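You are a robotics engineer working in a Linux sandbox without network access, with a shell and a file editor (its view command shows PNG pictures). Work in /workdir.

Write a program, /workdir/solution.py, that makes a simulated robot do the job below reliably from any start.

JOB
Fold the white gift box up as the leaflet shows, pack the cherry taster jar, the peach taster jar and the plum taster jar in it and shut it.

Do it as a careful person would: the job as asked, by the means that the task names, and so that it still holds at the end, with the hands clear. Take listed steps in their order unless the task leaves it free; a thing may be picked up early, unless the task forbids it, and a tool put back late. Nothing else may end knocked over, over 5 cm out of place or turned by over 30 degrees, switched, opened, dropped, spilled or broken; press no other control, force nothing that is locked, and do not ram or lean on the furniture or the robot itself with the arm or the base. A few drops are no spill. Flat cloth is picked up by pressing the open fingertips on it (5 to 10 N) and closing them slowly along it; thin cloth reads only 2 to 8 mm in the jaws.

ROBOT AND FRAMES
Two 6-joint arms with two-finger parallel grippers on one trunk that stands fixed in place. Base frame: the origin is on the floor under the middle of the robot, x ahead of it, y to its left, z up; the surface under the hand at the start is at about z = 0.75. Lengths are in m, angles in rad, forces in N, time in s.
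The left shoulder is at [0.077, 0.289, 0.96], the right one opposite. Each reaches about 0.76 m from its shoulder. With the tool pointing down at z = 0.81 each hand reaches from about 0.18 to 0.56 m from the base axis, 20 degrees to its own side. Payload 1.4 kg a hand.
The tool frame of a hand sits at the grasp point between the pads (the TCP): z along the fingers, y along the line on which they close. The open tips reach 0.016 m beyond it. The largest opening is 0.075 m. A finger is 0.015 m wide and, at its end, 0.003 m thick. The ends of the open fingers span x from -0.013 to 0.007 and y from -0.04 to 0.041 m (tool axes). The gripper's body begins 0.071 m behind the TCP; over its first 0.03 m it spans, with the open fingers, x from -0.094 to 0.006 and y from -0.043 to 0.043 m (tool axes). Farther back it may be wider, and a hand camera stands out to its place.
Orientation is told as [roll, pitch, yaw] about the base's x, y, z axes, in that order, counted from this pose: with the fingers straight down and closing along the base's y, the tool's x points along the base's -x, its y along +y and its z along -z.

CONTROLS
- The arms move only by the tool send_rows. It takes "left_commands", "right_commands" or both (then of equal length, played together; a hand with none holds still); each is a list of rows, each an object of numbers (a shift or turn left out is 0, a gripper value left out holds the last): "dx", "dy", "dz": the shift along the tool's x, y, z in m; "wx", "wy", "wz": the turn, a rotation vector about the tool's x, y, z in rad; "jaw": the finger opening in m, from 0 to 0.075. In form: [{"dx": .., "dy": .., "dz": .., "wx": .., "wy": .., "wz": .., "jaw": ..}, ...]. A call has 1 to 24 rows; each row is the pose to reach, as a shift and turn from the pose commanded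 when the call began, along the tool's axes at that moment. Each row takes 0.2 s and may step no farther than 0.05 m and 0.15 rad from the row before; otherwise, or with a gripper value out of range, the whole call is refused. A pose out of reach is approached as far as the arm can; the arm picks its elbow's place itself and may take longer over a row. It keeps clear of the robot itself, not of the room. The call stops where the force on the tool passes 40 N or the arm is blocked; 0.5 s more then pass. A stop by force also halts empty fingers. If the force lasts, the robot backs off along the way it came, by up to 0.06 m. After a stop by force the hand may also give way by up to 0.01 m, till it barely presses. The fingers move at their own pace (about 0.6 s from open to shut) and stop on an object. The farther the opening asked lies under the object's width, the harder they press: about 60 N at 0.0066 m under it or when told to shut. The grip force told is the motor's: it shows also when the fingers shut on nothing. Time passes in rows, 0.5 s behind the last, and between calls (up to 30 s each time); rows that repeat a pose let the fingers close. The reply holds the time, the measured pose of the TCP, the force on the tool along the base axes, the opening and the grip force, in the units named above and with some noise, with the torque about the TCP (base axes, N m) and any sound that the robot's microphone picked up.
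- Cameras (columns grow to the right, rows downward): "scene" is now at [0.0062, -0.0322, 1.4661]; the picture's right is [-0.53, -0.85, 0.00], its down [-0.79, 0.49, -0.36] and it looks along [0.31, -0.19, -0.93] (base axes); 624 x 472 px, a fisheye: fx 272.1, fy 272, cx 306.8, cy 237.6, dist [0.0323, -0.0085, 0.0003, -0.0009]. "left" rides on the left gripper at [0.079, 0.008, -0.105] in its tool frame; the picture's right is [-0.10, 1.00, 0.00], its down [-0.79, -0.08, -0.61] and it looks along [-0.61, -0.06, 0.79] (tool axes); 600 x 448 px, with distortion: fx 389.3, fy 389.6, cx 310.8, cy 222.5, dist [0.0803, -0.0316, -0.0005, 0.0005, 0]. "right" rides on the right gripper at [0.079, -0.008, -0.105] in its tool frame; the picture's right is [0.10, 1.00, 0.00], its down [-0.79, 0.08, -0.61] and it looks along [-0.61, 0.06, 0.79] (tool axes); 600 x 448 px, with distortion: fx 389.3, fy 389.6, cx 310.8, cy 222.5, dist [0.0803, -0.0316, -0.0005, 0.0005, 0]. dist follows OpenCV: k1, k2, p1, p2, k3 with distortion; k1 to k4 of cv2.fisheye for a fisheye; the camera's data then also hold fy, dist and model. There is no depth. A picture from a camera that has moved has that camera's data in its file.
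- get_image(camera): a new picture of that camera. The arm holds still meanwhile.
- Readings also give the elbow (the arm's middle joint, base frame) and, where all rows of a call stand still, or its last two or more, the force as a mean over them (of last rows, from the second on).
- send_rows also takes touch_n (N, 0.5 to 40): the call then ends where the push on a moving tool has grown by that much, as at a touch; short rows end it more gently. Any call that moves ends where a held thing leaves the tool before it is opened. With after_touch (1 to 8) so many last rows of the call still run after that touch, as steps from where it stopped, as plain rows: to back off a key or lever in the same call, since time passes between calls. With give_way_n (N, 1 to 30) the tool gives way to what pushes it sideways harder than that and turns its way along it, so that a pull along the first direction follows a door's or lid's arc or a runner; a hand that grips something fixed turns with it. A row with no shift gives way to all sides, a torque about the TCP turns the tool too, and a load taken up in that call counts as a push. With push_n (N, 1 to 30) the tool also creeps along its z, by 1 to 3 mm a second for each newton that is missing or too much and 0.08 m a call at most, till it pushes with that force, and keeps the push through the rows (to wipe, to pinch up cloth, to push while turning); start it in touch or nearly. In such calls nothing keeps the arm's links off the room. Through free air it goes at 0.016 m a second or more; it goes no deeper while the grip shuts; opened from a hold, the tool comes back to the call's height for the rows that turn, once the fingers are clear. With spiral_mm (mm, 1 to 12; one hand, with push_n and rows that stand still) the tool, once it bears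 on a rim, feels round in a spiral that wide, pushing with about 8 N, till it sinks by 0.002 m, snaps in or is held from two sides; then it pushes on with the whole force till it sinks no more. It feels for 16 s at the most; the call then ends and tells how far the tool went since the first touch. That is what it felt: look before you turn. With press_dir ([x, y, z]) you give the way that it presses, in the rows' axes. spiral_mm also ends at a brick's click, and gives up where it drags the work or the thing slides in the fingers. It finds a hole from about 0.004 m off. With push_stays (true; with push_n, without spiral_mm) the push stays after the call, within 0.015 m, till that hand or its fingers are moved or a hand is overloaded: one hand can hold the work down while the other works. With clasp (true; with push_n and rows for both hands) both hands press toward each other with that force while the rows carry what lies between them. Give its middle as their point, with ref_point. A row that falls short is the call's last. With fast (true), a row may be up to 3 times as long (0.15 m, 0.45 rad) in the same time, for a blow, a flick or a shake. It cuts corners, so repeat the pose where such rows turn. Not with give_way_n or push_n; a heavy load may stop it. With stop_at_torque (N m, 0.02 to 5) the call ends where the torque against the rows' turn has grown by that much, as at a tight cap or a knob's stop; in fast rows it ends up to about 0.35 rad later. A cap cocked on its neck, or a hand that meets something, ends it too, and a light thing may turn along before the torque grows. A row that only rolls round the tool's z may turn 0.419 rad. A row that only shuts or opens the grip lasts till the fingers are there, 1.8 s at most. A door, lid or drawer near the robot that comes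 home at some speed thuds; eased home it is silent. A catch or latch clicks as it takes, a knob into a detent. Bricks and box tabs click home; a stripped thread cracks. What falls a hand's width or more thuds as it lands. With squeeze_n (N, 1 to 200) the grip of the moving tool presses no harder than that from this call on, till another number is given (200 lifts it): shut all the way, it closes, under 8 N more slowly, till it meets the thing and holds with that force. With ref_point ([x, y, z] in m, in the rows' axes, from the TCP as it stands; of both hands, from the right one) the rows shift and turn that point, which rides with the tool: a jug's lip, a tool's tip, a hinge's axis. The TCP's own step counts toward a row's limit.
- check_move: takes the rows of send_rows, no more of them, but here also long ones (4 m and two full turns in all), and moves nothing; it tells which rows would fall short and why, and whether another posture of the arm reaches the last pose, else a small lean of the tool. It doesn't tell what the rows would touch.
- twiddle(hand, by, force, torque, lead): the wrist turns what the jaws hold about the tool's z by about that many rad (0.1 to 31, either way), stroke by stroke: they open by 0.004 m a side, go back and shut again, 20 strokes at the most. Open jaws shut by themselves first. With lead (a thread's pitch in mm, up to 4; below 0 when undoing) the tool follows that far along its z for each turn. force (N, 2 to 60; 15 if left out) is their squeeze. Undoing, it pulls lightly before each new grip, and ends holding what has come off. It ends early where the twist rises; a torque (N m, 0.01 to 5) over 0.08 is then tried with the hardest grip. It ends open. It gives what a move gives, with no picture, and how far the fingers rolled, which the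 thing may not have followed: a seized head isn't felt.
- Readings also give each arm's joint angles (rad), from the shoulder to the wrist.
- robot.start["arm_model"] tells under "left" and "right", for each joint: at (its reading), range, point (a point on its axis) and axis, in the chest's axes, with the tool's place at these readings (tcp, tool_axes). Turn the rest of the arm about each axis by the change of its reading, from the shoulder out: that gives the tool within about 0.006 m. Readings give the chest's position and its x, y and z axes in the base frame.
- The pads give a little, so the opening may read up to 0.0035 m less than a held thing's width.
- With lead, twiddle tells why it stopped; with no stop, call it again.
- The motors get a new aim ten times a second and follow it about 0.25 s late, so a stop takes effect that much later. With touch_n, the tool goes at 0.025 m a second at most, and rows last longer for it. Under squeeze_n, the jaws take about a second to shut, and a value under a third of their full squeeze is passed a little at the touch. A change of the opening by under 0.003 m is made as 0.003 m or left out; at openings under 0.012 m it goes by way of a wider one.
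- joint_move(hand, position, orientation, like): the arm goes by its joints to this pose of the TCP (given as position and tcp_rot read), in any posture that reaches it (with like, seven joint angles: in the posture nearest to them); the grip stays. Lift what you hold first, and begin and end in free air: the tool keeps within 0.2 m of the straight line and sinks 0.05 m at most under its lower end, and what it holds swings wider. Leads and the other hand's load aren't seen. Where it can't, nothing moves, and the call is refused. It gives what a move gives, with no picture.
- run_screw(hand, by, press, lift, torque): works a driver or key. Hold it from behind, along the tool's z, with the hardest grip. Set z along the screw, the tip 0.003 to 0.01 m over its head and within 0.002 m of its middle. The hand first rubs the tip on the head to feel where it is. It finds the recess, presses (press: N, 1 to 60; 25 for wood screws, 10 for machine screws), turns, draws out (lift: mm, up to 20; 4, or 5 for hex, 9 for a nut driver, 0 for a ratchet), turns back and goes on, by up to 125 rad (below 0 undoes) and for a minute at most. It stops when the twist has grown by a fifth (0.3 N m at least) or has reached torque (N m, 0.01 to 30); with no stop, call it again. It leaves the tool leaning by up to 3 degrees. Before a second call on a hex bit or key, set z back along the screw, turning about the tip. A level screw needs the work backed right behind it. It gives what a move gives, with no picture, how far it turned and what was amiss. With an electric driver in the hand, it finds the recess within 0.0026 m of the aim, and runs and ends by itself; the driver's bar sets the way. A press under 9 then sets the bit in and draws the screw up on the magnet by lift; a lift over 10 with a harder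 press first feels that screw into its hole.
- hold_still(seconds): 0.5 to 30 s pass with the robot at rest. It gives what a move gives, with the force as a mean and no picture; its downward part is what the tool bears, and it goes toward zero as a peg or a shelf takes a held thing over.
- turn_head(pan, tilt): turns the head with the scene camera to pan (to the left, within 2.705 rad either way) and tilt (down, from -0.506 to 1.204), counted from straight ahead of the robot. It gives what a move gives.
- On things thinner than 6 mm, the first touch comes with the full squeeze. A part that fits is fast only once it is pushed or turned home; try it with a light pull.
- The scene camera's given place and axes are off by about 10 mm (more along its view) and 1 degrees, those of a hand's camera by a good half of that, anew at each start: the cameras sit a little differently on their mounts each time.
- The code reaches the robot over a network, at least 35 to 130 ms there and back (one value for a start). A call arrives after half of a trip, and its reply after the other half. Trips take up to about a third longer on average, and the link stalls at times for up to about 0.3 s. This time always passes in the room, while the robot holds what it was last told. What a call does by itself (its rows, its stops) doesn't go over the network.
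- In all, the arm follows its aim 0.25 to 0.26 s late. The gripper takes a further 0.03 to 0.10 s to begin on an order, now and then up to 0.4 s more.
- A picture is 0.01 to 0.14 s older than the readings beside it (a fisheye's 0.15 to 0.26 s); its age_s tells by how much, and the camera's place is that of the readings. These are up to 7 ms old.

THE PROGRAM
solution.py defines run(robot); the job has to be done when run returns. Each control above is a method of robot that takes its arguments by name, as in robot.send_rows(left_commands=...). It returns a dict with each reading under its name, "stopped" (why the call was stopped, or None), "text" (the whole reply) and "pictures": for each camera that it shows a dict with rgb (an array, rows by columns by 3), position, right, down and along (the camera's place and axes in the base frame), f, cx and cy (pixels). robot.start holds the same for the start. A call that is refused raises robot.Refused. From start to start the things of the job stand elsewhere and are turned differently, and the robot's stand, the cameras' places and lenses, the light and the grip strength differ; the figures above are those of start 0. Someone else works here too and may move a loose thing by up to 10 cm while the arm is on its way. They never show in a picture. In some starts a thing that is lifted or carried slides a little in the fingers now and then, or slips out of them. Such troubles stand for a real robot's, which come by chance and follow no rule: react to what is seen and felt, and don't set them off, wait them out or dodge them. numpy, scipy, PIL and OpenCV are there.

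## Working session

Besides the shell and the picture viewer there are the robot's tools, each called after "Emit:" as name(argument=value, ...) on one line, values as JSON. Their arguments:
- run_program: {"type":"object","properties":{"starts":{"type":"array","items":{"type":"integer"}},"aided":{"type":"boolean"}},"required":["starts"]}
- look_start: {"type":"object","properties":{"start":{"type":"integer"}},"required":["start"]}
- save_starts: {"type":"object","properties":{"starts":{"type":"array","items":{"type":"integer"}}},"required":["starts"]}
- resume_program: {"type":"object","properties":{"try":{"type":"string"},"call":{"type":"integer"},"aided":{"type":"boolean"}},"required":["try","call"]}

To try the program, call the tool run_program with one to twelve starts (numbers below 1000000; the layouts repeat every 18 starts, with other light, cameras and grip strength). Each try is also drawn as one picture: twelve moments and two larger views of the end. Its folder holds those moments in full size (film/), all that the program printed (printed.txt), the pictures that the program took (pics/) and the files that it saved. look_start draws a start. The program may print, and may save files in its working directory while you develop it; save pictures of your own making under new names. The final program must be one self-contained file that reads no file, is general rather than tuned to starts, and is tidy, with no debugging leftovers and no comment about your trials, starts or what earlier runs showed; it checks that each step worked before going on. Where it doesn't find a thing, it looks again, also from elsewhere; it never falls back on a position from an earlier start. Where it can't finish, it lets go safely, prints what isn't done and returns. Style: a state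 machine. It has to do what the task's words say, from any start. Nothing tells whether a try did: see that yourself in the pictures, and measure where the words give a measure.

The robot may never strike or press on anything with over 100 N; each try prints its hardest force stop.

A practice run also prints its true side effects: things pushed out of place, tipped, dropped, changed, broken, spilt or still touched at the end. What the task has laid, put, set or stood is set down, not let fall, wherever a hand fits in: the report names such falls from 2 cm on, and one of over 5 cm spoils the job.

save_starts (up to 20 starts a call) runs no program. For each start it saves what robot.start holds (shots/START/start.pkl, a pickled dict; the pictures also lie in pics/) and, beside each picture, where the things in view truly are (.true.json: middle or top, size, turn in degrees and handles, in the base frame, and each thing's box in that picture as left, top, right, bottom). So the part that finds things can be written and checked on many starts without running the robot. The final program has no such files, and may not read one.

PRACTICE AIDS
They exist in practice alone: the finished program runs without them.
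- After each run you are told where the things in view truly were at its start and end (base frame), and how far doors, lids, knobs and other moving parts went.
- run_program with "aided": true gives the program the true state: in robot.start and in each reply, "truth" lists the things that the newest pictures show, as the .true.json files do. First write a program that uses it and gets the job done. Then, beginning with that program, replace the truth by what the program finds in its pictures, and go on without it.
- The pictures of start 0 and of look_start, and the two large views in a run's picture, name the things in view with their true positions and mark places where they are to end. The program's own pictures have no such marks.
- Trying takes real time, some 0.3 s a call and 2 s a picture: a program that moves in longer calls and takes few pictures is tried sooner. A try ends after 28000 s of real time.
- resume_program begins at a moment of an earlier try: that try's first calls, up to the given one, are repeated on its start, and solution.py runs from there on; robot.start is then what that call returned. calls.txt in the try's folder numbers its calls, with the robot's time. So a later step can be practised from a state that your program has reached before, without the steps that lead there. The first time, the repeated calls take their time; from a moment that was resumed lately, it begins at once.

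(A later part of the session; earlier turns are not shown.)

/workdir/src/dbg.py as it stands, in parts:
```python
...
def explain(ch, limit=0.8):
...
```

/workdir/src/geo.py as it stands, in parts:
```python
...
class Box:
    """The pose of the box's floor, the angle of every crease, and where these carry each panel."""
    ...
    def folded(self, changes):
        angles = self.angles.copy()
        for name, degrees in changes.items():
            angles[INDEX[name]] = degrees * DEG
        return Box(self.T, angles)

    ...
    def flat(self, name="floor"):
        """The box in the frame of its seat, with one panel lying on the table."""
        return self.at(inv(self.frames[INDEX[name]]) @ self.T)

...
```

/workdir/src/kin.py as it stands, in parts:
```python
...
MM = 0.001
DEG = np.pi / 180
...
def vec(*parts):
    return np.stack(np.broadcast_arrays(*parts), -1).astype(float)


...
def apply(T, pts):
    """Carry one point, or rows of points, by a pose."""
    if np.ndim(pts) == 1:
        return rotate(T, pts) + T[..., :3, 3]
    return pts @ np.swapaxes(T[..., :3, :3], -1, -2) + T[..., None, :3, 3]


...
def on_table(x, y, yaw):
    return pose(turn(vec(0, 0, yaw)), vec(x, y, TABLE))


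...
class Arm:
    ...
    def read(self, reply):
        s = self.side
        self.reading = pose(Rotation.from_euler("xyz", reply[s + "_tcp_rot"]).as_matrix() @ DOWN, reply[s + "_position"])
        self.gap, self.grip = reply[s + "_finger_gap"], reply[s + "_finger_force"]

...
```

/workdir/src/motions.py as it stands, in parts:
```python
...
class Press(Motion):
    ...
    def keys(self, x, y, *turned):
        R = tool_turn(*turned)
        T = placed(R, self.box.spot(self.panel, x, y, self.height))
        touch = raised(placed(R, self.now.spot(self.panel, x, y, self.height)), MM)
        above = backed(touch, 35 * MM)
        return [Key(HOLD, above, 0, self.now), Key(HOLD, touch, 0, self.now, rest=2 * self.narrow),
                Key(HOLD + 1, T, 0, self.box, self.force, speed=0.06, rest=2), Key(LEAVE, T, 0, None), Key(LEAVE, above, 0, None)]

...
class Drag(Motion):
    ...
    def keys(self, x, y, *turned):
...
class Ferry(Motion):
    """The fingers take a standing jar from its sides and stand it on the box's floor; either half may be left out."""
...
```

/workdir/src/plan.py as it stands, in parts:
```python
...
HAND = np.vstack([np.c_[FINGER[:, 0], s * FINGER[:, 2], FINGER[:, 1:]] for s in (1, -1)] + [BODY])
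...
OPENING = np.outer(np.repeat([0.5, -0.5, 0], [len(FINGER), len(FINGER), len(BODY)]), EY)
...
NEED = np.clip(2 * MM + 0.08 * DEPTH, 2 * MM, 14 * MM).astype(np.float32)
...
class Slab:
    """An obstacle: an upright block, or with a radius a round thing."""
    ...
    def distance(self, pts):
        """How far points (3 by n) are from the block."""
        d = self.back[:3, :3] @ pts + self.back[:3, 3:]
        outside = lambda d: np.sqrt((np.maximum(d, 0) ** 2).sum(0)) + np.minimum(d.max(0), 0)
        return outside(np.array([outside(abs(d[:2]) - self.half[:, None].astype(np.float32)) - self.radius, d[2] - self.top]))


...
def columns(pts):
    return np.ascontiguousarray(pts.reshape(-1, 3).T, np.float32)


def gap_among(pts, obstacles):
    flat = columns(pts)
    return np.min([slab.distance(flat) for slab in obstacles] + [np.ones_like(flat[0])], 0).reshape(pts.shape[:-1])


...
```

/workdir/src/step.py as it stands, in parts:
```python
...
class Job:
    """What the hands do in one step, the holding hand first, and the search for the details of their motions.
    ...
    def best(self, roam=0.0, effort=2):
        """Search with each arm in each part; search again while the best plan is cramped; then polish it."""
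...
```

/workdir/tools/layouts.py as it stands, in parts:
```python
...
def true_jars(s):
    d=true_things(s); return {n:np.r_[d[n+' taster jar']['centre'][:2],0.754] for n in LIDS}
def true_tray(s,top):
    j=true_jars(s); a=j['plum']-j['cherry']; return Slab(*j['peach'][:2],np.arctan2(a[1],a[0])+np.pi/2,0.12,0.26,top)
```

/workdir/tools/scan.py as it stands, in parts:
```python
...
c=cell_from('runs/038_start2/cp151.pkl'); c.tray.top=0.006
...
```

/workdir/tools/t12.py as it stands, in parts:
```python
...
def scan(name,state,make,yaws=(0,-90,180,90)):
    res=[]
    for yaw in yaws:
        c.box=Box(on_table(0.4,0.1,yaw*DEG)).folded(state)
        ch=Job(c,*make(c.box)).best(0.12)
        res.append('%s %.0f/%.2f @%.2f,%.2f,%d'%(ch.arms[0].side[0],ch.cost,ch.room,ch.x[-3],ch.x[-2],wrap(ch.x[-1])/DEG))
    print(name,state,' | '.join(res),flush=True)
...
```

```bash
cd /workdir; cat src/cell.py src/dbg.py
```

```text
class Trouble(Exception):
    """A step could not be carried out as planned."""


class Cell:
    """The robot at its table, and what it knows of the things there."""

    def __init__(self, robot):
        self.rig = Rig(robot)
        self.arms = self.rig.arms
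        self.box = Box(on_table(0.4, 0.15, 0))
        self.tray = self.leaflet = None
        self.jars = {}

    @property
    def things(self):
        jars = [Slab(*foot[:2], 0, 0, 0, foot[2] - TABLE + JAR_HEIGHT, JAR_RADIUS) for foot in self.jars.values()]
        return [thing for thing in (self.tray, self.leaflet) if thing] + jars

    def travel(self, arm, goal, jaw=None, keep_other=True):
        """Bring an arm to joint angles through free air."""
        jaw = arm.jaw if jaw is None else jaw
        for _ in range(3):
            self.rig.settle(arm)
            way = route(arm, goal, max(jaw, arm.gap), self.rig.other(arm), self.box, self.things)
            if way is None and not keep_other:
                self.park(self.rig.other(arm))
                return self.travel(arm, goal, jaw)
            if way is None:
                raise Trouble("no free way for the %s arm" % arm.side)
            self.rig.move(arm, way, jaw)
            if abs(arm.q - goal).max() < 0.04:
                return
            arm.astray = True
        raise Trouble("the %s arm is held up" % arm.side)

    def park(self, arm):
        side = np.sign(arm.chain.point[0, 1])
        self.travel(arm, arm.solve(pose(turn(side * 0.6 * EZ) @ DOWN, [0.25, side * 0.43, TABLE + 0.24]))[0])

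    def inside_table(self, pts):
        """How far inside the table's near and right edges points lie."""
        return rotate(inv(self.table), pts - self.table[:3, 3])[..., :2].min(-1)

    def seat_lack(self, seats):
        """What speaks against seats for the box: their distance, and things or the table's edge too near its panels."""
        now = self.box.seat()
        away = np.c_[seats[:, :2, 3] - now[:2, 3], 0.05 * (seats[:, :2, 0] - now[:2, 0])] / 0.12
        pts = apply(seats, np.vstack(self.box.local().corners()))
        room = np.c_[gap_among(pts, ROBOT_BODY + self.things) / (15 * MM), self.inside_table(pts[:, :4]) / (20 * MM)]
        return np.c_[away, -away, lack(room) * (abs(away).max() > 1e-5)]

    def perform(self, choice):
        """Play a plan's keys; tells whether the hands got through them."""
        seat, begun, done = self.box.seat(), set(), True
        joints = [arm.solve(seat @ np.array([key.T for key in keys]))[0] for arm, keys in zip(choice.arms, choice.keys)]

        first, second = choice.arms
        if len(joints) == 1 or room_between(both_balls(first, joints[0], WIDE), standing(second)).min() < 1.5:
            self.park(second)

        def manner(moment):
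            hand, i = min(moment.items())
            pace = choice.keys[hand][i].pace
            return list(moment), pace, i == 0, i * (bool(pace["rest"]) or VERBOSE > 1)

        for (hands, pace, arriving, _), group in groupby(moments(choice.keys), manner):
            group, motions = list(group), {}
            for hand in hands:
                arm, steps = choice.arms[hand], [moment[hand] for moment in group]
                keys = [choice.keys[hand][i] for i in steps]
                if arriving:
                    self.travel(arm, joints[hand][0], keys[0].jaw, keep_other=bool(begun))
                    begun.add(hand)
                else:
                    motions[arm] = joints[hand][steps], [key.jaw for key in keys], np.array([key.load(seat) for key in keys])
            done &= not motions or self.rig.move_together(motions, **pace)
            if VERBOSE and motions: note(self.rig, 'key %d' % steps[-1], arm, seat)
            if keys[-1].box:
                self.box = keys[-1].box.at(seat @ keys[-1].box.T)
        return done

    def drag_to(self, goal):
        """Slide the lying box toward a seat, as far as two hands can take it at once."""
        seat = self.box.seat()
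        shift, spin = goal[:2, 3] - seat[:2, 3], wrap(heading(goal) - heading(seat))
        for share in min(1, 1.0 / (abs(spin) + 1e-6)) * np.array([1, 0.5]):
            stops = [inv(seat) @ on_table(*seat[:2, 3] + t * shift, heading(seat) + t * spin) for t in np.linspace(0, share, 4)]
            choice = Job(self, Drag(self.box, stops), Drag(self.box, stops)).best()
            if VERBOSE: print('  drag share %.2f cost %.1f room %.2f' % (share, choice.cost, choice.room), choice.x)
            if choice.room > 0.5:
                return self.perform(choice)
        raise Trouble("the box can't be slid")

    def carry_to(self, goal):
        """Lift the box by its front wall and set it down on a seat, or on the way there."""
        seat = self.box.seat()
        shift, spin = goal[:2, 3] - seat[:2, 3], wrap(heading(goal) - heading(seat))
        for share in (1, 0.5):
            stops = [inv(seat) @ on_table(*seat[:2, 3] + t * shift, heading(seat) + t * spin) for t in np.linspace(0, share, 3 + int(2 * abs(spin)))]
            for motions in carry_jobs(self.box, stops):
                choice = Job(self, *motions).best()
                explain(choice)
                if choice.room > 0.3:
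                    return self.perform(choice)
        raise Trouble("the box can't be carried")

    def viewpoint(self, arm, names, avoid=()):
        """A posture from which a hand's camera shows much of the box, and of some panels above all."""
        target = self.box.spot("floor", 0, 15, 30) + 0.02 * RANDOM.normal(size=(4000, 3))
        q = viewpoints(arm, target, (0.28, 0.36), len(target))
        other = self.rig.other(arm)
        side = np.sign(arm.chain.point[0, 1]) * (balls(arm, q, arm.jaw)[:, :OUTER, 1] - self.box.T[1, 3])
        q = q[side.min(1) > -0.05][:150]
        q = q[free_room(arm, q, arm.jaw, other, self.box, self.things).min(1) > 4]
        if not len(q):
            return None
        q = q[np.argsort(norm((q - arm.q) * [2, 2, 2, 1, 1, 0.7]) + RANDOM.random(len(q)))[:25]]
        weights = np.array([3 if p.name in names else 0.5 for p in PANELS])
        eyes = arm.tool_at(q) @ arm.mount
        worth = [weights @ np.sqrt(np.bincount(visible_edges(self.box, arm.lens, T)[0], minlength=len(PANELS))) for T in eyes]
        return q[np.argmax(worth)]

    def glance(self, names=()):
        """Pictures of the box from both hands and from the head."""
        sights = []
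        for arm in sorted(self.arms, key=lambda arm: -arm.tool[2, 3]):
            goal = self.viewpoint(arm, names)
            if goal is None:
                self.park(arm)
            else:
                self.travel(arm, goal, keep_other=True)
                sights.append(arm)
        return [self.rig.sight(arm) for arm in sights + [None]]

    def survey_table(self):
        """Find the blank, the tray, the table's edges and the leaflet in a picture of the scene camera."""
        sight = self.rig.sight()
        table = find_table(sight)[1]
        (share, blank), tray, foot = find_blank(sight), find_tray(sight)[1], find_leaflet(sight, table)[1]
        self.table = table
        self.tray = Slab(*tray[:2, 3], heading(tray), *TRAY[:2], 45 * MM)
        self.leaflet = Slab(*apply(foot, [LEAFLET[1] / 2, 0, 0])[:2], heading(foot), *LEAFLET[[1, 0, 2]])
        return sight, Box(blank)

    def align_scene(self):
        sight = self.rig.sight()
        result = fit(self.box, [sight], np.zeros(6), np.zeros(len(PANELS)), [np.repeat([0.02, 0.015], 3)], (12, 8, 4, 3, 2))
        self.rig.scene_error = difference(result.cameras[0], sight.view.T)
        return result

    def calibrate(self):
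        survey = Survey(self.arms, self.box)
        for arm in self.arms:
            target = apply(self.box.T, RANDOM.uniform([-0.1, -0.03, 0], [0.1, 0.12, 0], (5000, 3)))
            q = viewpoints(arm, target, (0.24, 0.33), len(target))
            q = q[free_room(arm, q, WIDE, self.rig.other(arm), self.box, self.things).min(1) > 4]
            chosen = [q[norm(q - np.median(q, 0)).argmin()]]
            while len(chosen) < 14:
                chosen.append(q[norm((q[:, None] - chosen) * [2, 2, 2, 1, 1, 0.7]).min(1).argmax()])
            for goal in chosen:
                self.travel(arm, goal, WIDE)
                if survey.add(arm, self.rig.sight(arm)) and len(survey.shots[arm]) in (1, 3):
                    survey.solve()
                if len(survey.shots[arm]) == 9:
                    break
            if len(survey.shots[arm]) < 5:
                raise Trouble("the %s camera doesn't find the blank" % arm.side)
            survey.solve()
            survey.add_fingertips(arm)
            self.park(arm)
        misfit = survey.solve()
        self.box = survey.box
        return survey, misfit


np.set_printoptions(precision=3, suppress=True, linewidth=220)
SHORT = {'front wall': 'front', 'back wall': 'back', 'lid': 'lid', 'tuck flap': 'tuck'}
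for _s, _l in (('left', -1), ('right', 1)):
    for _a, _b in (('front ear', 'front ear'), ('back ear', 'back ear'), ('outer wall', 'outer'), ('wall top', 'top'), ('inner wall', 'inner'), ('lid wing', 'wing')):
        SHORT[_s + ' ' + _a] = (_b, _l)
TRUE = {}


def short(name):
    if isinstance(name, str):
        return {'front': 'F', 'back': 'B', 'lid': 'L', 'tuck': 'TK'}.get(name, name)
    return 'lr'[name[1] > 0] + {'front ear': 'fe', 'back ear': 'be', 'outer': 'O', 'top': 'T', 'inner': 'I', 'wing': 'W'}[name[0]]


def truth(r):
    cur = {}
    tr = r.get('truth') or []
    for t in (tr['things'] if isinstance(tr, dict) else tr):
        n = t['name'].replace('white gift box', '').strip()
        cur[SHORT.get(n, n or 'box')] = t
    TRUE.update(cur)
    return cur


def true_box():
    b = TRUE['box']
    return Box(on_table(b['centre'][0], b['centre'][1], b['yaw'] * DEG), [TRUE.get(p.name, {'now': 0})['now'] * DEG for p in PANELS])


def state_text(r):
    cur = truth(r)
    b = cur.get('box')
    s = ' '.join('%s=%d' % (short(k), round(cur[k]['now'])) for k in SHORT.values() if k in cur and abs(cur[k]['now']) > 2.4)
    return s + (' (%d %d y%d t%d)' % (*np.round(np.array(b['centre'][:2]) * 1000), b['yaw'], b['tilt']) if b else '')


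def box_text(box):
    s = ' '.join('%s=%d' % (short(p.name), round(box[p.name])) for p in PANELS[1:] if abs(box[p.name]) > 1.4)
    return s + ' box(%.3f %.3f %.3f y%d t%d)' % (*box.T[:3, 3], round(heading(box.T) / DEG), round(np.arccos(min(box.T[2, 2], 1)) / DEG))


def note(rig, tag, arm=None, B=None):
    r = rig.reply
    s = ''
    if arm is not None:
        Bi = np.eye(4) if B is None else inv(B)
        s = '%s %d,%d,%d F %d,%d,%d g%d' % (arm.side[0], *np.round(apply(Bi @ arm.tool, TIP) * 1000), *np.round(Bi[:3, :3] @ arm.push()), round(arm.gap * 1000))
    extra = [l for l in r['text'].split('\n') if l and not l.startswith(('stops so', 'left_', 'right_', 'clock', 'chest', 'head', 'left joints', 'right joints'))]
    print('%d %s %s | %s %s' % (r['clock'], tag, s, state_text(r), ' '.join(extra)[:200]))


VERBOSE = True
import pickle, base64, zlib, time


class Counted:
    def __init__(self, robot, start=None, n=0):
        self.robot, self.n, self.start, self.Refused = robot, n, start or robot.start, robot.Refused

    def __getattr__(self, name):
        f = getattr(self.robot, name)
        def call(**k):
            self.n += 1
            r = f(**k)
            truth(r)
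            return r
        return call


def checkpoint(c, **more):
    start = {k: v for k, v in c.rig.robot.start.items() if k in ('arm_model', 'chest axes', 'chest position') or k.startswith(('left_', 'right_'))}
    start['pictures'] = {k: dict(v, rgb=np.zeros(v['rgb'].shape[:2]+(0,), np.uint8)) for k, v in c.rig.robot.start['pictures'].items()}
    d = dict(start=start, n=c.rig.robot.n, arms=[(a.error, a.aim, a.jaw, a.reading, a.gap) for a in c.arms], scene=c.rig.scene_error, box=(c.box.T, c.box.angles),
             things=[(s.seat, s.half, s.top, s.radius) for s in c.things], table=c.table, jars=c.jars, true=dict(TRUE), more=more)
    pickle.dump(d, open('cp%d.pkl' % d['n'], 'wb'))


def restore(robot, d, cls=None):
    if isinstance(d, str):
        d = pickle.loads(zlib.decompress(base64.b64decode(d)))
    c = (cls or Cell)(Counted(robot, d['start'], d['n']))
    for a, v in zip(c.arms, d['arms']):
        a.error, a.aim, a.jaw, a.reading, a.gap = v
    for a in c.arms: a.lens.size = np.array([600, 448])
    c.rig.scene_error, c.box, c.table = d['scene'], Box(*d['box']), d['table']
    c.tray, c.leaflet = [Slab(*seat[:2, 3], heading(seat), *(2 * half), *rest) for seat, half, *rest in d['things'][:2]]
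    c.jars = d.get('jars', {})
    c.rig.reply = robot.start
    TRUE.update(d['true'])
    c.more = d['more']
    return c


def explain(ch, limit=0.8):
    if not VERBOSE: return print('  %s cost %.0f room %.2f at %.2f %.2f %d' % (ch.arms[0].side[0], ch.cost, ch.room, *ch.x[-3:-1], ch.x[-1] / DEG))
    job, arms = ch.job, ch.arms
    x = ch.x[None]; seats = on_table(*x[:, -3:].T); keys = job.keys(x)
    flaws = job.rooms(arms, x)[1]
    out = ['%s cost %.1f room %.2f flaws %.1f seat %.1f' % (arms[0].side[0], ch.cost, ch.room, (flaws ** 2).sum(), cost_of(job.cell.seat_lack(seats))[0])]
    centres, now = [], {}
    for h, (arm, ks) in enumerate(zip(arms, keys)):
        q, give, room = job.reach(arm, seats, ks)
        if room.min() < limit: out.append('%d.%d %s %.1f' % (h, room.argmin() % len(ks), ['lee', 'aimlee', 'lag', 'table', 'jump'][room.argmin() // len(ks)], room.min()))
        centres.append(both_balls(arm, q, np.array([k.gap for k in ks]), give))
        r = room_around(centres[-1], job.cell.things)[:, 0]
        if r.min() < limit: out.append('%d.%d obst %.1f b%d' % (h, r.min(1).argmin(), r.min(), r.min(0).argmin()))
    for h, (m, part) in enumerate(zip(job.motions, np.split(x.T, job.cuts))):
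        if min([9] + [r[0] for r in m.rooms(*part)]) < limit: out.append('%d own' % h)
    for moment in moments(keys):
        for hand, i in moment.items(): now[hand] = keys[hand][i], centres[hand][:, i]
        box = keys[hand][i].box or box
        for h, (k, at) in now.items():
            r = room_at(at[0], box, seats, k.touched, k.depth)[0]
            if r.min() < limit and (h == hand or r.min() < 0.6): out.append('%d.%d box(h%d) %.1f b%d' % (hand, i, h, r.min(), r.argmin()))
        if len(now) == 2:
            r = room_between(now[0][1], now[1][1]).min()
            if r < limit: out.append('%d.%d arms %.1f' % (hand, i, r))
    print('  ' + '; '.join(out)[:300]); print('  x', ' '.join('%.2f' % v if abs(v) < 10 else '%d' % v for v in ch.x))


def aided_look(c, names=()):
    sights = c.glance(names)
    t = TRUE['box']
    angles = true_box().angles
    flat = Box(np.eye(4), angles)
    tilt = flat.folded({'back': t['tilt']}).flat('back').T if t['tilt'] else np.eye(4)
    seat = on_table(*(np.array(t['centre'][:2]) + c.more['gauge'][:2] - (turn(t['yaw'] * DEG * EZ) @ tilt[:3, 3])[:2]), t['yaw'] * DEG + c.more['gauge'][2])
    guess = Box(seat @ tilt, angles)
    r = fit(guess, sights, [0.02, 0.02, 0.02, 0.004, 0.004, 0.002], np.full(len(PANELS), 0.015), [np.repeat([0.004, 0.001], 3)] * len(sights), (8, 5, 3, 2))
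    c.box = r.box
    pickle.dump(dict(guess=(guess.T, guess.angles), fit=(r.box.T, r.box.angles), sights=[(s.view.__dict__, s.T, s.hidden > 0) for s in sights]), open('look%d.pkl' % c.rig.robot.n, 'wb'))
    print('look %d: %s share %.2f off %s' % (c.rig.robot.n, box_text(c.box), r.share, np.round(difference(r.box.T, guess.T) * [57, 57, 57, 1000, 1000, 1000], 1)))


def do(c, name, make, roam=0.18, names=()):
    for _ in range(3):
        t0 = time.time(); ch = Job(c, *make(c.box)).best()
        print(name, '%.0fs' % (time.time() - t0)); explain(ch)
        if ch.room > 0.5 and ch.cost < 40: break
        far = Job(c, *make(c.box)).best(roam); explain(far)
        if far.room < 0.5 and far.cost > ch.cost - 5:
            if ch.room > 0.1: break
            raise Trouble('no plan')
        (c.carry_to if c.box['back'] > 35 else c.drag_to)(far.seat); aided_look(c)
    ok = c.perform(ch)
    if not ok: print('STOPPED')
    aided_look(c, names); checkpoint(c, **c.more)
```

```bash
cd /workdir; cat /tmp/t2.py; echo ------; cat tools/common.py tools/scan.py tools/layouts.py tools/fake.py; echo -----; cat exp/e15.py; echo ----; cat exp/e43.py; ls exp | tail -5; ls runs | tail -3
```

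```text
exec(open('/workdir/tools/scan.py').read()); exec(open('/workdir/tools/layouts.py').read())
VERBOSE=0
c.leaflet=None
for s in (0,1,4,6,7,9,10,13,17):
    jars=true_jars(s); c.tray=true_tray(s,0.006); out=[]
    for n in LIDS:
        c.jars={k:v for k,v in jars.items() if k!=n}
        c.box=Box(on_table(0.36,0.08,-90*DEG)).folded({**S,'front':90,'back':90})
        res=[]
        for x in (-49,0,49):
            ch=Job(c,Ferry(c.box,jars[n],vec(x,-3,3)*MM)).best(0,1)
            res.append('%s%.0f/%.1f(%.1f)'%(ch.arms[0].side[0],ch.cost,ch.room,ch.x[0]))
        out.append(' '.join(res))
    print(s,' | '.join(out),flush=True)
------
import sys,pickle,json,glob,os
for _f in ('kin','cam','geo','track','find','plan','rig','step','motions','jobs','cal','cell','dbg'): exec(open(f'/workdir/src/{_f}.py').read())
np.set_printoptions(precision=3,suppress=True,linewidth=200)
def start(s): return pickle.load(open(f'/workdir/shots/{s}/start.pkl','rb'))
from PIL import Image
def loadpic(f):
    d=json.load(open(f.replace('.png','.json'))); d['rgb']=np.array(Image.open(f).convert('RGB')); return View(d)
def save(img,f='view/a.png'): Image.fromarray(img).save('/workdir/'+f)
def tile(ims,cols=3,scale=1):
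    h=max(i.shape[0] for i in ims); w=max(i.shape[1] for i in ims); cols=min(cols,len(ims))
    M=np.zeros((h*((len(ims)+cols-1)//cols),w*cols,3),np.uint8)
    for i,im in enumerate(ims): M[h*(i//cols):h*(i//cols)+im.shape[0],w*(i%cols):w*(i%cols)+im.shape[1]]=im
    return M if scale==1 else cv2.resize(M,None,fx=scale,fy=scale,interpolation=cv2.INTER_AREA if scale<1 else cv2.INTER_CUBIC)
def overlay(v,box,T,im=None,col=(0,255,0),text=''):
    im=v.rgb.copy() if im is None else im
    k,X=visible_edges(box,v,T)[:2]
    if len(k):
        for p in v.project(X,T): cv2.circle(im,(int(round(p[0]*4)),int(round(p[1]*4))),4,col,-1,cv2.LINE_AA,2)
    cv2.putText(im,text,(3,14),0,0.5,(255,255,0),1)
    return im
exec(open('/workdir/tools/fake.py').read())
def cell_from(f,cls=None):
    d=pickle.load(open(f,'rb')); fk=Fake(0)
    for k,v in zip(('left','right'),d['arms']): fk.T[k]=v[3]; fk.gap[k]=v[4]
    return restore(fk,d,cls)
def load_sight(d,T,hidden):
    v=View.__new__(View); v.__dict__.update(d); s=Sight(v,T,np.zeros((0,4))); s.hidden=hidden.astype(np.float32); return s
exec(open('/workdir/tools/common.py').read())
c=cell_from('runs/038_start2/cp151.pkl'); c.tray.top=0.006
S={'front':88,'back':88}
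for s in (1,-1): S.update({(n,s):90 for n in ('front ear','back ear','outer','top','inner')})
def sc(name,state,make,y=0.05):
    res=[]
    for yaw in (0,-90,180,90):
        c.box=Box(on_table(0.4,y,yaw*DEG)).folded(state)
        ch=Job(c,*make(c.box)).best(0.12)
        res.append('%s %.0f/%.2f @%.2f,%.2f,%d'%(ch.arms[len(ch.keys)-1].side[0],ch.cost,ch.room,ch.x[-3],ch.x[-2],wrap(ch.x[-1])/DEG))
    print(name,' | '.join(res),flush=True)
def one(name,state,make,yaw=-87,roam=0.12,at=(0.42,0.05)):
    c.box=Box(on_table(*at,yaw*DEG)).folded(state)
    ch=Job(c,*make(c.box)).best(roam); print(name); explain(ch,1.0); return ch
def true_things(s):
    d={}
    for f in glob.glob(f'/workdir/shots/{s}/pics/*.true.json'):
        x=json.load(open(f)); x=x['things'] if isinstance(x,dict) else x
        d.update({t['name']:t for t in x})
    return d
def true_jars(s):
    d=true_things(s); return {n:np.r_[d[n+' taster jar']['centre'][:2],0.754] for n in LIDS}
def true_tray(s,top):
    j=true_jars(s); a=j['plum']-j['cherry']; return Slab(*j['peach'][:2],np.arctan2(a[1],a[0])+np.pi/2,0.12,0.26,top)
# kinematic stand-in for the robot: follows rows exactly, no pictures
class Refused(Exception): pass
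class Fake:
    Refused=Refused
    def __init__(self,s):
        self.start=start(s); self.T={k:Arm(self.start,k).reading for k in ('left','right')}; self.gap={'left':0.075,'right':0.075}; self.clock=0; self.calls=0
    def reply(self):
        r=dict(stopped=None,text='',clock=self.clock); self.calls+=1
        for k,T in self.T.items():
            r.update({k+'_tcp_rot':Rotation.from_matrix(T[:3,:3]@DOWN).as_euler('xyz'),k+'_position':T[:3,3],k+'_finger_gap':self.gap[k],k+'_finger_force':0})
        return r
    def send_rows(self,left_commands=None,right_commands=None,**o):
        for k,rows in (('left',left_commands),('right',right_commands)):
            if rows:
                assert len(rows)<=24; prev=np.eye(4)
                for w in rows:
                    D=pose(turn([w['wx'],w['wy'],w['wz']]),[w['dx'],w['dy'],w['dz']]); d=difference(D,prev); prev=D
                    assert norm(d[:3])<=0.15 and norm(d[3:])<=0.05,d
                    self.gap[k]=w.get('jaw',self.gap[k])
                self.T[k]=self.T[k]@D; self.clock+=0.2*len(rows)+0.5
        return self.reply()
    def turn_head(self,**k): return self.reply()
    def hold_still(self,seconds): self.clock+=seconds; return self.reply()
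-----
def run(robot):
    c=Cell(Counted(robot)); rig=c.rig; L,R=c.arms
    truth(robot.start)
    rig.take(rig.robot.turn_head(pan=0.15,tilt=1.2))
    for a in (R,L): c.park(a)
    s,c.box=c.survey_table()
    print(box_text(c.box))
    survey,misfit=c.calibrate()
    r=c.align_scene()
    print('misfit %.2f'%misfit,box_text(c.box),[len(v) for v in survey.shots.values()],len(survey.tips),'cpu %.0f'%time.process_time(),rig.scene_error,r.share)
    s,b=c.survey_table(); print(box_text(b))
    checkpoint(c)
----
def run(robot):
    global VERBOSE
    c=restore(robot,BLOB)
    c.things[0].top=0.035
    VERBOSE=1
    do(c,'crimp tuck',crimp_tuck_job)
    for s in (-1,1):
      for _ in range(2):
        do(c,'crimp wing',lambda b:crimp_wing_job(b,s))
        if c.box['wing',s]>=85: break
      else: return
    VERBOSE=2
    do(c,'shut',shut_job)
e5.py
e6.py
e7.py
e8.py
e9.py
068_start2
069_start2
070_start2
```

```bash
cd /workdir; cat > /tmp/t3.py <<'E'
exec(open('/workdir/tools/scan.py').read()); exec(open('/workdir/tools/layouts.py').read())
VERBOSE=1
c.leaflet=None
s=2
jars=true_jars(s); c.tray=true_tray(s,0.006)
print(jars)
n='cherry'
c.jars={k:v for k,v in jars.items() if k!=n}
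for at in ((0.36,0.08,-90),(0.41,-0.02,-84),(0.40,0.05,-110)):
  c.box=Box(on_table(at[0],at[1],at[2]*DEG)).folded({**S,'front':90,'back':90})
  for x in (-47,0,47):
    ch=Job(c,Ferry(c.box,None,vec(x,-3,3)*MM)).best(0,1); print(at,x); explain(ch,1.0)
E
OMP_NUM_THREADS=1 python3 /tmp/t3.py
```

```text
{'cherry': array([ 0.385, -0.25 ,  0.754]), 'peach': array([ 0.459, -0.22 ,  0.754]), 'plum': array([ 0.533, -0.189,  0.754])}
(0.36, 0.08, -90) -47
  r cost 44.7 room 0.11 flaws 2.0 seat 0.0; 0.0 box(h0) 0.7 b39; 0.1 box(h0) 0.7 b39; 0.2 box(h0) 0.2 b21; 0.3 box(h0) 0.1 b21; 0.4 box(h0) 0.6 b39
  x 0.70 -0.08 1.74 0.36 0.08 -1.57
(0.36, 0.08, -90) 0
  r cost 7.0 room 0.75 flaws 1.9 seat 0.0; 0.2 box(h0) 0.7 b21; 0.3 box(h0) 0.7 b21
  x 0.68 -3.76 1.57 0.36 0.08 -1.57
(0.36, 0.08, -90) 47
  r cost 44.3 room 0.13 flaws 2.0 seat 0.0; 0.0 box(h0) 0.8 b17; 0.1 box(h0) 0.8 b17; 0.2 box(h0) 0.2 b43; 0.3 box(h0) 0.1 b43; 0.4 box(h0) 0.6 b17
  x 0.70 -2.82 1.41 0.36 0.08 -1.57
(0.41, -0.02, -84) -47
  r cost 44.6 room 0.12 flaws 2.0 seat 0.0; 0.0 box(h0) 0.7 b39; 0.1 box(h0) 0.7 b39; 0.2 box(h0) 0.2 b21; 0.3 box(h0) 0.1 b21; 0.4 box(h0) 0.6 b39
  x 0.70 0.71 1.74 0.41 -0.02 -1.47
(0.41, -0.02, -84) 0
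  r cost 7.0 room 0.75 flaws 1.9 seat 0.0; 0.2 box(h0) 0.7 b21; 0.3 box(h0) 0.7 b21
  x 0.68 0.67 1.57 0.41 -0.02 -1.47
(0.41, -0.02, -84) 47
  r cost 44.3 room 0.12 flaws 2.0 seat 0.0; 0.0 box(h0) 0.8 b17; 0.1 box(h0) 0.8 b17; 0.2 box(h0) 0.2 b43; 0.3 box(h0) 0.1 b43; 0.4 box(h0) 0.6 b17
  x 0.70 -2.49 1.40 0.41 -0.02 -1.47
(0.4, 0.05, -110) -47
  r cost 44.8 room 0.11 flaws 2.0 seat 0.0; 0.0 box(h0) 0.7 b39; 0.1 box(h0) 0.7 b39; 0.2 box(h0) 0.2 b21; 0.3 box(h0) 0.1 b21; 0.4 box(h0) 0.6 b39
  x 0.70 0.92 1.74 0.40 0.05 -1.92
(0.4, 0.05, -110) 0
  r cost 7.0 room 0.75 flaws 1.9 seat 0.0; 0.2 box(h0) 0.7 b21; 0.3 box(h0) 0.7 b21
  x 0.68 1.71 1.57 0.40 0.05 -1.92
(0.4, 0.05, -110) 47
  r cost 44.2 room 0.13 flaws 2.0 seat 0.0; 0.0 box(h0) 0.7 b17; 0.1 box(h0) 0.7 b17; 0.2 box(h0) 0.2 b43; 0.3 box(h0) 0.1 b43; 0.4 box(h0) 0.6 b17
  x 0.70 -3.03 1.41 0.40 0.05 -1.92
```

```bash
cd /workdir; cat > /tmp/t3.py <<'E'
exec(open('/workdir/tools/scan.py').read()); exec(open('/workdir/tools/layouts.py').read())
box=Box(on_table(0.36,0.08,-90*DEG)).folded({**S,'front':90,'back':90,'lid':-2})
np.set_printoptions(precision=1,linewidth=250)
rolls=np.arange(-180,180,15)
for x,y,others in ((47,-4,[]),(0,-4,[(47,-4),(-47,-4)]),(47,-4,[(0,-4)]),(0,-4,[(-47,-4)])):
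  print(x,y,others); print('     ',' '.join('%4d'%r for r in rolls))
  things=[Slab(a*MM,b*MM,0,0,0,0.041-0.75,0.021) for a,b in others]
  for lean in (-0.4,-0.2,0,0.2,0.4,0.6,0.8):
    ks=Ferry(box,None,vec(x,y,3)*MM).keys(np.full(len(rolls),lean),0*rolls,rolls*DEG)
    rs=[]
    for k in ks:
        hand=apply(k.T,HAND[:,:3]+k.gap[:,None,None]*OPENING)
        d=box.flat().distance(columns(hand)).reshape(len(rolls),-1)
        if things: d=np.minimum(d,gap_among(hand+[0,0,0.75],[Slab(a*MM,b*MM,0,0,0,0.041,0.021) for a,b in others]))
        rs.append(((d-HAND[:,3])/NEED[:len(HAND)]).min(1))
    print('%5.1f'%lean,' '.join('%4.1f'%r for r in np.min(rs,0)))
E
OMP_NUM_THREADS=1 python3 /tmp/t3.py
```

```text
47 -4 []
      -180 -165 -150 -135 -120 -105  -90  -75  -60  -45  -30  -15    0   15   30   45   60   75   90  105  120  135  150  165
 -0.4 -0.5 -1.4 -1.3 -1.6 -1.3 -1.1 -1.1 -1.4 -1.5 -1.5 -1.5 -1.5 -1.1 -1.7 -1.9 -2.7 -1.9 -1.7 -1.1 -1.9 -1.9 -2.8 -2.1 -2.0
 -0.2 -0.3 -1.3 -1.4 -1.2 -1.7 -2.2 -2.3 -2.2 -1.7 -1.3 -1.4 -1.3 -1.5 -1.6 -1.9 -2.0 -2.8 -2.6 -2.5 -2.6 -2.8 -2.0 -1.9 -1.7
  0.0  0.6 -0.1 -1.2 -2.2 -1.3 -0.8 -0.4 -1.3 -1.4 -2.3 -1.3 -1.0 -0.9 -1.5 -1.7 -2.1 -2.0 -1.8 -1.7 -1.8 -2.0 -2.1 -1.7 -1.7
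  0.2  0.6  0.2 -1.8 -1.0 -0.8 -0.4 -0.3 -1.1 -1.2 -1.2 -1.9 -1.0  0.3 -1.7 -2.0 -1.8 -1.8 -2.2 -1.9 -2.2 -1.8 -1.8 -2.0 -1.7
  0.4  0.6  0.1 -0.7 -0.4 -0.7 -0.4 -0.2 -0.4 -0.7 -0.6 -2.2 -0.3  0.6 -1.1 -1.8 -1.6 -1.5 -1.2 -1.6 -1.2 -1.5 -1.6 -1.8 -1.1
  0.6  0.6 -0.3 -0.7 -1.1 -1.4 -1.7 -1.9 -1.7 -1.4 -1.1 -1.6 -1.1 -1.1 -1.1 -1.2 -1.5 -1.3 -0.6 -0.5 -1.1 -1.3 -1.5 -1.2 -0.4
  0.8 -0.6 -0.9 -1.5 -2.1 -2.1 -2.2 -2.2 -2.2 -2.1 -2.3 -1.5 -2.3 -2.3 -2.3 -0.9 -0.9 -0.6 -0.6 -0.6 -1.5 -1.4 -1.4 -1.3 -0.9
0 -4 [(47, -4), (-47, -4)]
      -180 -165 -150 -135 -120 -105  -90  -75  -60  -45  -30  -15    0   15   30   45   60   75   90  105  120  135  150  165
 -0.4 -1.3 -1.5 -2.4 -2.4 -3.1 -2.2 -1.8 -2.2 -3.1 -2.4 -2.4 -1.5 -1.3 -2.0 -2.4 -2.8 -3.1 -2.2 -1.8 -2.2 -3.1 -2.8 -2.4 -2.0
 -0.2 -0.8 -1.3 -1.4 -2.3 -3.1 -2.3 -2.3 -2.3 -3.1 -2.3 -1.4 -1.3 -0.8 -1.7 -1.9 -2.3 -3.1 -2.6 -2.5 -2.6 -3.1 -2.3 -1.9 -1.7
  0.0  0.6 -0.1 -1.2 -2.3 -2.3 -2.3 -1.7 -2.3 -2.3 -2.3 -1.2 -0.1  0.6 -1.7 -1.7 -2.1 -2.3 -2.3 -1.7 -2.3 -2.3 -2.1 -1.7 -1.7
  0.2  0.6  0.2 -1.9 -1.3 -2.0 -2.3 -1.8 -2.3 -2.0 -1.3 -1.9  0.2  0.6 -1.7 -2.0 -1.8 -2.0 -2.3 -1.9 -2.3 -2.0 -1.8 -2.0 -1.7
  0.4  0.6 -0.3 -2.0 -0.6 -2.0 -2.3 -1.8 -2.3 -2.0 -0.6 -2.0 -0.3  0.6 -1.1 -1.8 -1.6 -2.0 -2.3 -1.8 -2.3 -2.0 -1.6 -1.8 -1.1
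  0.6  0.6 -0.5 -1.5 -1.1 -1.9 -2.4 -1.9 -2.4 -1.9 -1.1 -1.5 -0.5  0.6 -0.4 -1.2 -1.5 -1.9 -2.4 -1.8 -2.4 -1.9 -1.5 -1.2 -0.4
  0.8 -0.1 -0.6 -1.5 -2.3 -2.1 -2.5 -2.2 -2.5 -2.1 -2.3 -1.5 -0.6 -0.1 -0.6 -0.9 -1.0 -2.0 -2.5 -1.8 -2.5 -2.0 -1.0 -0.9 -0.6
47 -4 [(0, -4)]
      -180 -165 -150 -135 -120 -105  -90  -75  -60  -45  -30  -15    0   15   30   45   60   75   90  105  120  135  150  165
 -0.4 -0.5 -1.4 -2.4 -2.4 -3.1 -2.2 -1.8 -2.2 -1.5 -1.5 -1.5 -1.5 -1.1 -1.7 -1.9 -2.7 -1.9 -2.2 -1.8 -2.2 -3.1 -2.8 -2.4 -2.0
 -0.2 -0.3 -1.3 -1.4 -2.3 -3.1 -2.3 -2.3 -2.2 -1.7 -1.3 -1.4 -1.3 -1.5 -1.6 -1.9 -2.0 -2.8 -2.6 -2.5 -2.6 -3.1 -2.3 -1.9 -1.7
  0.0  0.6 -0.1 -1.2 -2.2 -2.3 -2.3 -1.7 -1.6 -1.4 -2.3 -1.3 -1.0 -0.9 -1.5 -1.7 -2.1 -2.0 -1.8 -1.7 -2.3 -2.3 -2.1 -1.7 -1.7
  0.2  0.6  0.2 -1.8 -1.3 -2.0 -2.3 -1.8 -1.6 -1.2 -1.2 -1.9 -1.0  0.3 -1.7 -2.0 -1.8 -1.8 -2.2 -1.9 -2.3 -2.0 -1.8 -2.0 -1.7
  0.4  0.6  0.1 -0.7 -0.5 -2.0 -2.3 -1.8 -1.7 -0.7 -0.6 -2.2 -0.3  0.6 -1.1 -1.8 -1.6 -1.5 -1.7 -1.8 -2.3 -2.0 -1.6 -1.8 -1.1
  0.6  0.6 -0.3 -0.7 -1.1 -1.9 -2.4 -1.9 -1.8 -1.4 -1.1 -1.6 -1.1 -1.1 -1.1 -1.2 -1.5 -1.3 -1.8 -1.8 -2.4 -1.9 -1.5 -1.2 -0.4
  0.8 -0.6 -0.9 -1.5 -2.1 -2.1 -2.5 -2.2 -2.2 -2.1 -2.3 -1.5 -2.3 -2.3 -2.3 -0.9 -1.0 -1.2 -1.9 -1.8 -2.5 -2.0 -1.4 -1.3 -0.9
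0 -4 [(-47, -4)]
      -180 -165 -150 -135 -120 -105  -90  -75  -60  -45  -30  -15    0   15   30   45   60   75   90  105  120  135  150  165
 -0.4 -1.3 -1.5 -2.4 -2.4 -3.1 -2.2 -1.8 -2.2 -1.3 -1.7 -1.6 -1.5 -1.3 -2.0 -2.1 -2.8 -1.9 -2.2 -1.8 -2.2 -3.1 -2.8 -2.4 -2.0
 -0.2 -0.8 -1.3 -1.4 -2.3 -3.1 -2.3 -2.3 -2.2 -1.7 -1.2 -1.4 -1.3 -0.8 -1.7 -1.9 -2.0 -2.8 -2.6 -2.5 -2.6 -3.1 -2.3 -1.9 -1.7
  0.0  0.6 -0.1 -1.2 -2.3 -2.3 -2.3 -1.7 -1.6 -1.4 -2.3 -1.2 -0.1  0.6 -1.7 -1.7 -2.1 -2.0 -1.8 -1.7 -2.3 -2.3 -2.1 -1.7 -1.7
  0.2  0.6  0.2 -1.9 -1.3 -2.0 -2.3 -1.8 -1.6 -0.8 -1.2 -1.9  0.2  0.6 -1.7 -2.0 -1.8 -1.8 -2.2 -1.9 -2.3 -2.0 -1.8 -2.0 -1.7
  0.4  0.6 -0.3 -2.0 -0.6 -2.0 -2.3 -1.8 -1.7 -0.7 -0.6 -2.0 -0.3  0.6 -1.1 -1.8 -1.6 -1.5 -1.7 -1.8 -2.3 -2.0 -1.6 -1.8 -1.1
  0.6  0.6 -0.5 -1.5 -1.1 -1.9 -2.4 -1.9 -1.8 -1.4 -1.1 -1.5 -0.5  0.6 -0.4 -1.2 -1.5 -1.3 -1.8 -1.8 -2.4 -1.9 -1.5 -1.2 -0.4
  0.8 -0.1 -0.6 -1.5 -2.3 -2.1 -2.5 -2.2 -2.2 -2.1 -2.3 -1.5 -0.6 -0.1 -0.6 -0.9 -1.0 -1.2 -1.9 -1.8 -2.5 -2.0 -0.9 -0.9 -0.6
```

```bash
cd /workdir; grep -l "do(c" exp/*.py | sort -V | tr '\n' ' '; for r in 029 032 036 038 047 048 056 058 059 064 070; do echo "== $r"; grep -h "^look" runs/${r}_*/printed.txt | cut -c1-170 | sed 's/ off.*//' ; done
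```

```text
exp/e18.py exp/e22.py exp/e23.py exp/e25.py exp/e27.py exp/e29.py exp/e30.py exp/e31.py exp/e33.py exp/e34.py exp/e35.py exp/e36.py exp/e37.py exp/e38.py exp/e39.py exp/e40.py exp/e41.py exp/e42.py exp/e43.py == 029
look 64:  box(0.381 0.169 0.751 y-65 t0) share 0.94
look 78:  box(0.381 0.168 0.751 y-65 t0) share 0.95
look 92:  box(0.380 0.169 0.751 y-65 t0) share 0.95
look 106:  box(0.380 0.169 0.750 y-65 t0) share 0.95
look 119:  box(0.380 0.169 0.751 y-65 t1) share 0.94
look 133:  box(0.380 0.170 0.751 y-65 t1) share 0.94
== 032
look 61:  box(0.386 0.177 0.750 y-27 t0) share 0.92
look 74:  box(0.386 0.177 0.750 y-27 t0) share 0.92
look 87:  box(0.386 0.178 0.750 y-27 t0) share 0.94
== 036
look 101: B=4 box(0.394 0.084 0.754 y7 t4) share 0.97
look 114: B=5 box(0.395 0.083 0.756 y7 t6) share 0.95
== 038
look 126: F=23 B=11 box(0.420 0.141 0.760 y48 t10) share 0.95
look 137: F=23 B=11 lfe=-1 box(0.411 0.033 0.760 y36 t10) share 0.97
look 151: F=23 B=48 TK=2 box(0.408 0.034 0.750 y38 t0) share 0.95
look 163: F=23 B=45 box(0.420 0.059 0.750 y9 t0) share 0.97
look 174: F=23 B=45 TK=1 box(0.429 0.074 0.751 y-6 t0) share 0.98
look 188: F=23 B=71 L=14 box(0.439 0.050 0.749 y-4 t0) share 0.86
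look 201: F=81 B=71 L=14 rfe=-11 lfe=-11 lbe=-1 box(0.439 0.051 0.750 y-4 t0) share 0.89
== 047
look 165: F=87 B=46 TK=1 rfe=-14 lfe=-14 box(0.407 0.033 0.750 y38 t0) share 0.94
look 177: F=85 B=46 TK=1 rfe=-14 lfe=-14 box(0.504 0.094 0.750 y56 t0) share 0.94
look 192: F=86 B=85 rfe=-13 rbe=-7 lfe=-14 lbe=-7 box(0.508 0.096 0.750 y56 t0) share 0.78
look 206: F=73 B=85 rfe=-14 rbe=-6 lfe=88 lbe=-7 box(0.507 0.097 0.750 y56 t0) share 0.77
look 218: F=86 B=81 rfe=-13 rbe=-7 lfe=88 lbe=-7 box(0.476 0.122 0.751 y72 t0) share 0.80
look 235: F=85 B=69 rfe=-14 rbe=-6 lfe=88 lbe=85 box(0.475 0.125 0.750 y72 t0) share 0.87
look 247: F=85 B=70 rfe=-14 rbe=-6 lfe=88 lbe=86 box(0.371 0.080 0.751 y107 t0) share 0.82
look 262: F=73 B=69 rfe=89 rbe=-7 lfe=88 lbe=85 box(0.372 0.080 0.751 y107 t0) share 0.89
look 275: F=87 B=69 rfe=90 rbe=-7 lfe=88 lbe=85 box(0.337 0.024 0.750 y67 t0) share 0.88
look 290: F=87 B=68 rfe=90 rbe=93 lfe=88 lbe=85 box(0.336 0.023 0.750 y67 t0) share 0.84
look 303: F=86 B=69 rfe=89 rbe=93 rO=23 lfe=88 lbe=85 box(0.334 0.027 0.751 y68 t0) share 0.83
look 315: F=86 B=69 rfe=89 rbe=93 rO=23 lfe=88 lbe=85 box(0.339 0.012 0.750 y57 t0) share 0.84
look 327: F=87 B=79 rfe=89 rbe=93 rO=22 lfe=87 lbe=85 lW=2 lO=24 box(0.341 0.015 0.750 y56 t0) share 0.81
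look 339: F=87 B=83 TK=2 rfe=89 rbe=92 rO=22 lfe=88 lbe=85 lW=2 lO=22 box(0.345 0.014 0.750 y56 t0) share 0.87
look 358: F=88 B=78 rfe=89 rbe=93 rO=22 lfe=88 lbe=84 lO=19 box(0.377 0.082 0.750 y-44 t0) share 0.90
look 382: F=87 B=79 TK=2 rfe=89 rbe=89 rO=51 rT=39 rI=61 lfe=88 lbe=85 lW=2 lO=19 box(0.377 0.082 0.749 y-45 t0) share 0.78
== 048
look 350: F=86 B=80 TK=2 rfe=89 rbe=93 rO=22 lfe=88 lbe=85 lW=2 lO=21 box(0.380 0.079 0.750 y-44 t0) share 0.90
look 362: F=87 B=84 L=2 rfe=89 rbe=93 rO=21 lfe=87 lbe=84 lW=2 lO=21 box(0.382 0.077 0.750 y-44 t0) share 0.82
== 056
look 374: F=87 B=81 rfe=89 rbe=92 rO=21 lfe=87 lbe=84 lW=1 lO=21 box(0.378 0.090 0.749 y-85 t0) share 0.93
== 058
look 405: F=89 B=90 L=-1 rfe=89 rbe=89 rO=89 rT=85 rI=94 lfe=88 lbe=85 lO=20 box(0.378 0.084 0.751 y-84 t1) share 0.82
look 417: F=88 B=90 rfe=89 rbe=89 rO=89 rT=85 rI=94 lfe=88 lbe=85 lO=20 box(0.406 -0.023 0.752 y-83 t0) share 0.87
look 448: F=89 B=91 L=-2 rfe=89 rbe=89 rO=89 rT=85 rI=94 lfe=89 lbe=90 lO=89 lT=83 lI=96 box(0.409 -0.023 0.750 y-84 t0) share 0.83
== 059
look 473: F=90 B=90 rfe=89 rbe=89 rW=67 rO=89 rT=85 rI=94 lfe=89 lbe=89 lO=89 lT=83 lI=96 box(0.409 -0.022 0.749 y-84 t0) share 0.79
look 490: F=90 B=89 TK=2 rfe=89 rbe=89 rW=67 rO=89 rT=85 rI=94 lfe=89 lbe=89 lW=67 lO=90 lT=84 lI=96 box(0.413 -0.023 0.749 y-85 t0) share 0.82
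== 064
look 502: F=90 B=90 rfe=89 rbe=89 rW=67 rO=89 rT=85 rI=94 lfe=90 lbe=89 lW=68 lO=89 lT=83 lI=96 box(0.450 -0.001 0.750 y-92 t0) share 0.85
look 517: F=90 B=91 L=6 TK=39 rfe=89 rbe=89 rW=67 rO=90 rT=85 rI=94 lfe=90 lbe=89 lW=69 lO=90 lT=83 lI=96 box(0.460 0.002 0.750 y-92 t0) share 0.78
look 529: F=91 B=90 L=6 TK=38 rfe=89 rbe=89 rW=67 rO=89 rT=86 rI=93 lfe=89 lbe=90 lW=68 lO=89 lT=83 lI=96 box(0.390 0.013 0.750 y-100 t0) share 0.77
== 070
look 543: F=90 B=91 L=7 TK=71 rfe=89 rbe=89 rW=67 rO=89 rT=87 rI=93 lfe=90 lbe=89 lW=69 lO=90 lT=85 lI=95 box(0.396 0.008 0.750 y-99 t0) share 0.81
look 564: F=90 B=90 L=6 TK=70 rfe=89 rbe=89 rW=67 rO=90 rT=95 rI=84 lfe=90 lbe=90 lW=88 lO=90 lT=85 lI=95 box(0.395 0.004 0.750 y-97 t0) share 0.78
look 584: F=90 B=91 L=6 TK=70 rfe=89 rbe=89 rW=86 rO=90 rT=95 rI=84 lfe=90 lbe=89 lW=88 lO=90 lT=85 lI=95 box(0.394 0.006 0.749 y-98 t0) share 0.84
look 604: F=88 B=90 L=91 TK=88 rfe=89 rbe=89 rW=89 rO=89 rT=95 rI=85 lfe=89 lbe=89 lW=89 lO=89 lT=85 lI=95 box(0.391 0.005 0.750 y-98 t0) share 0.79
```

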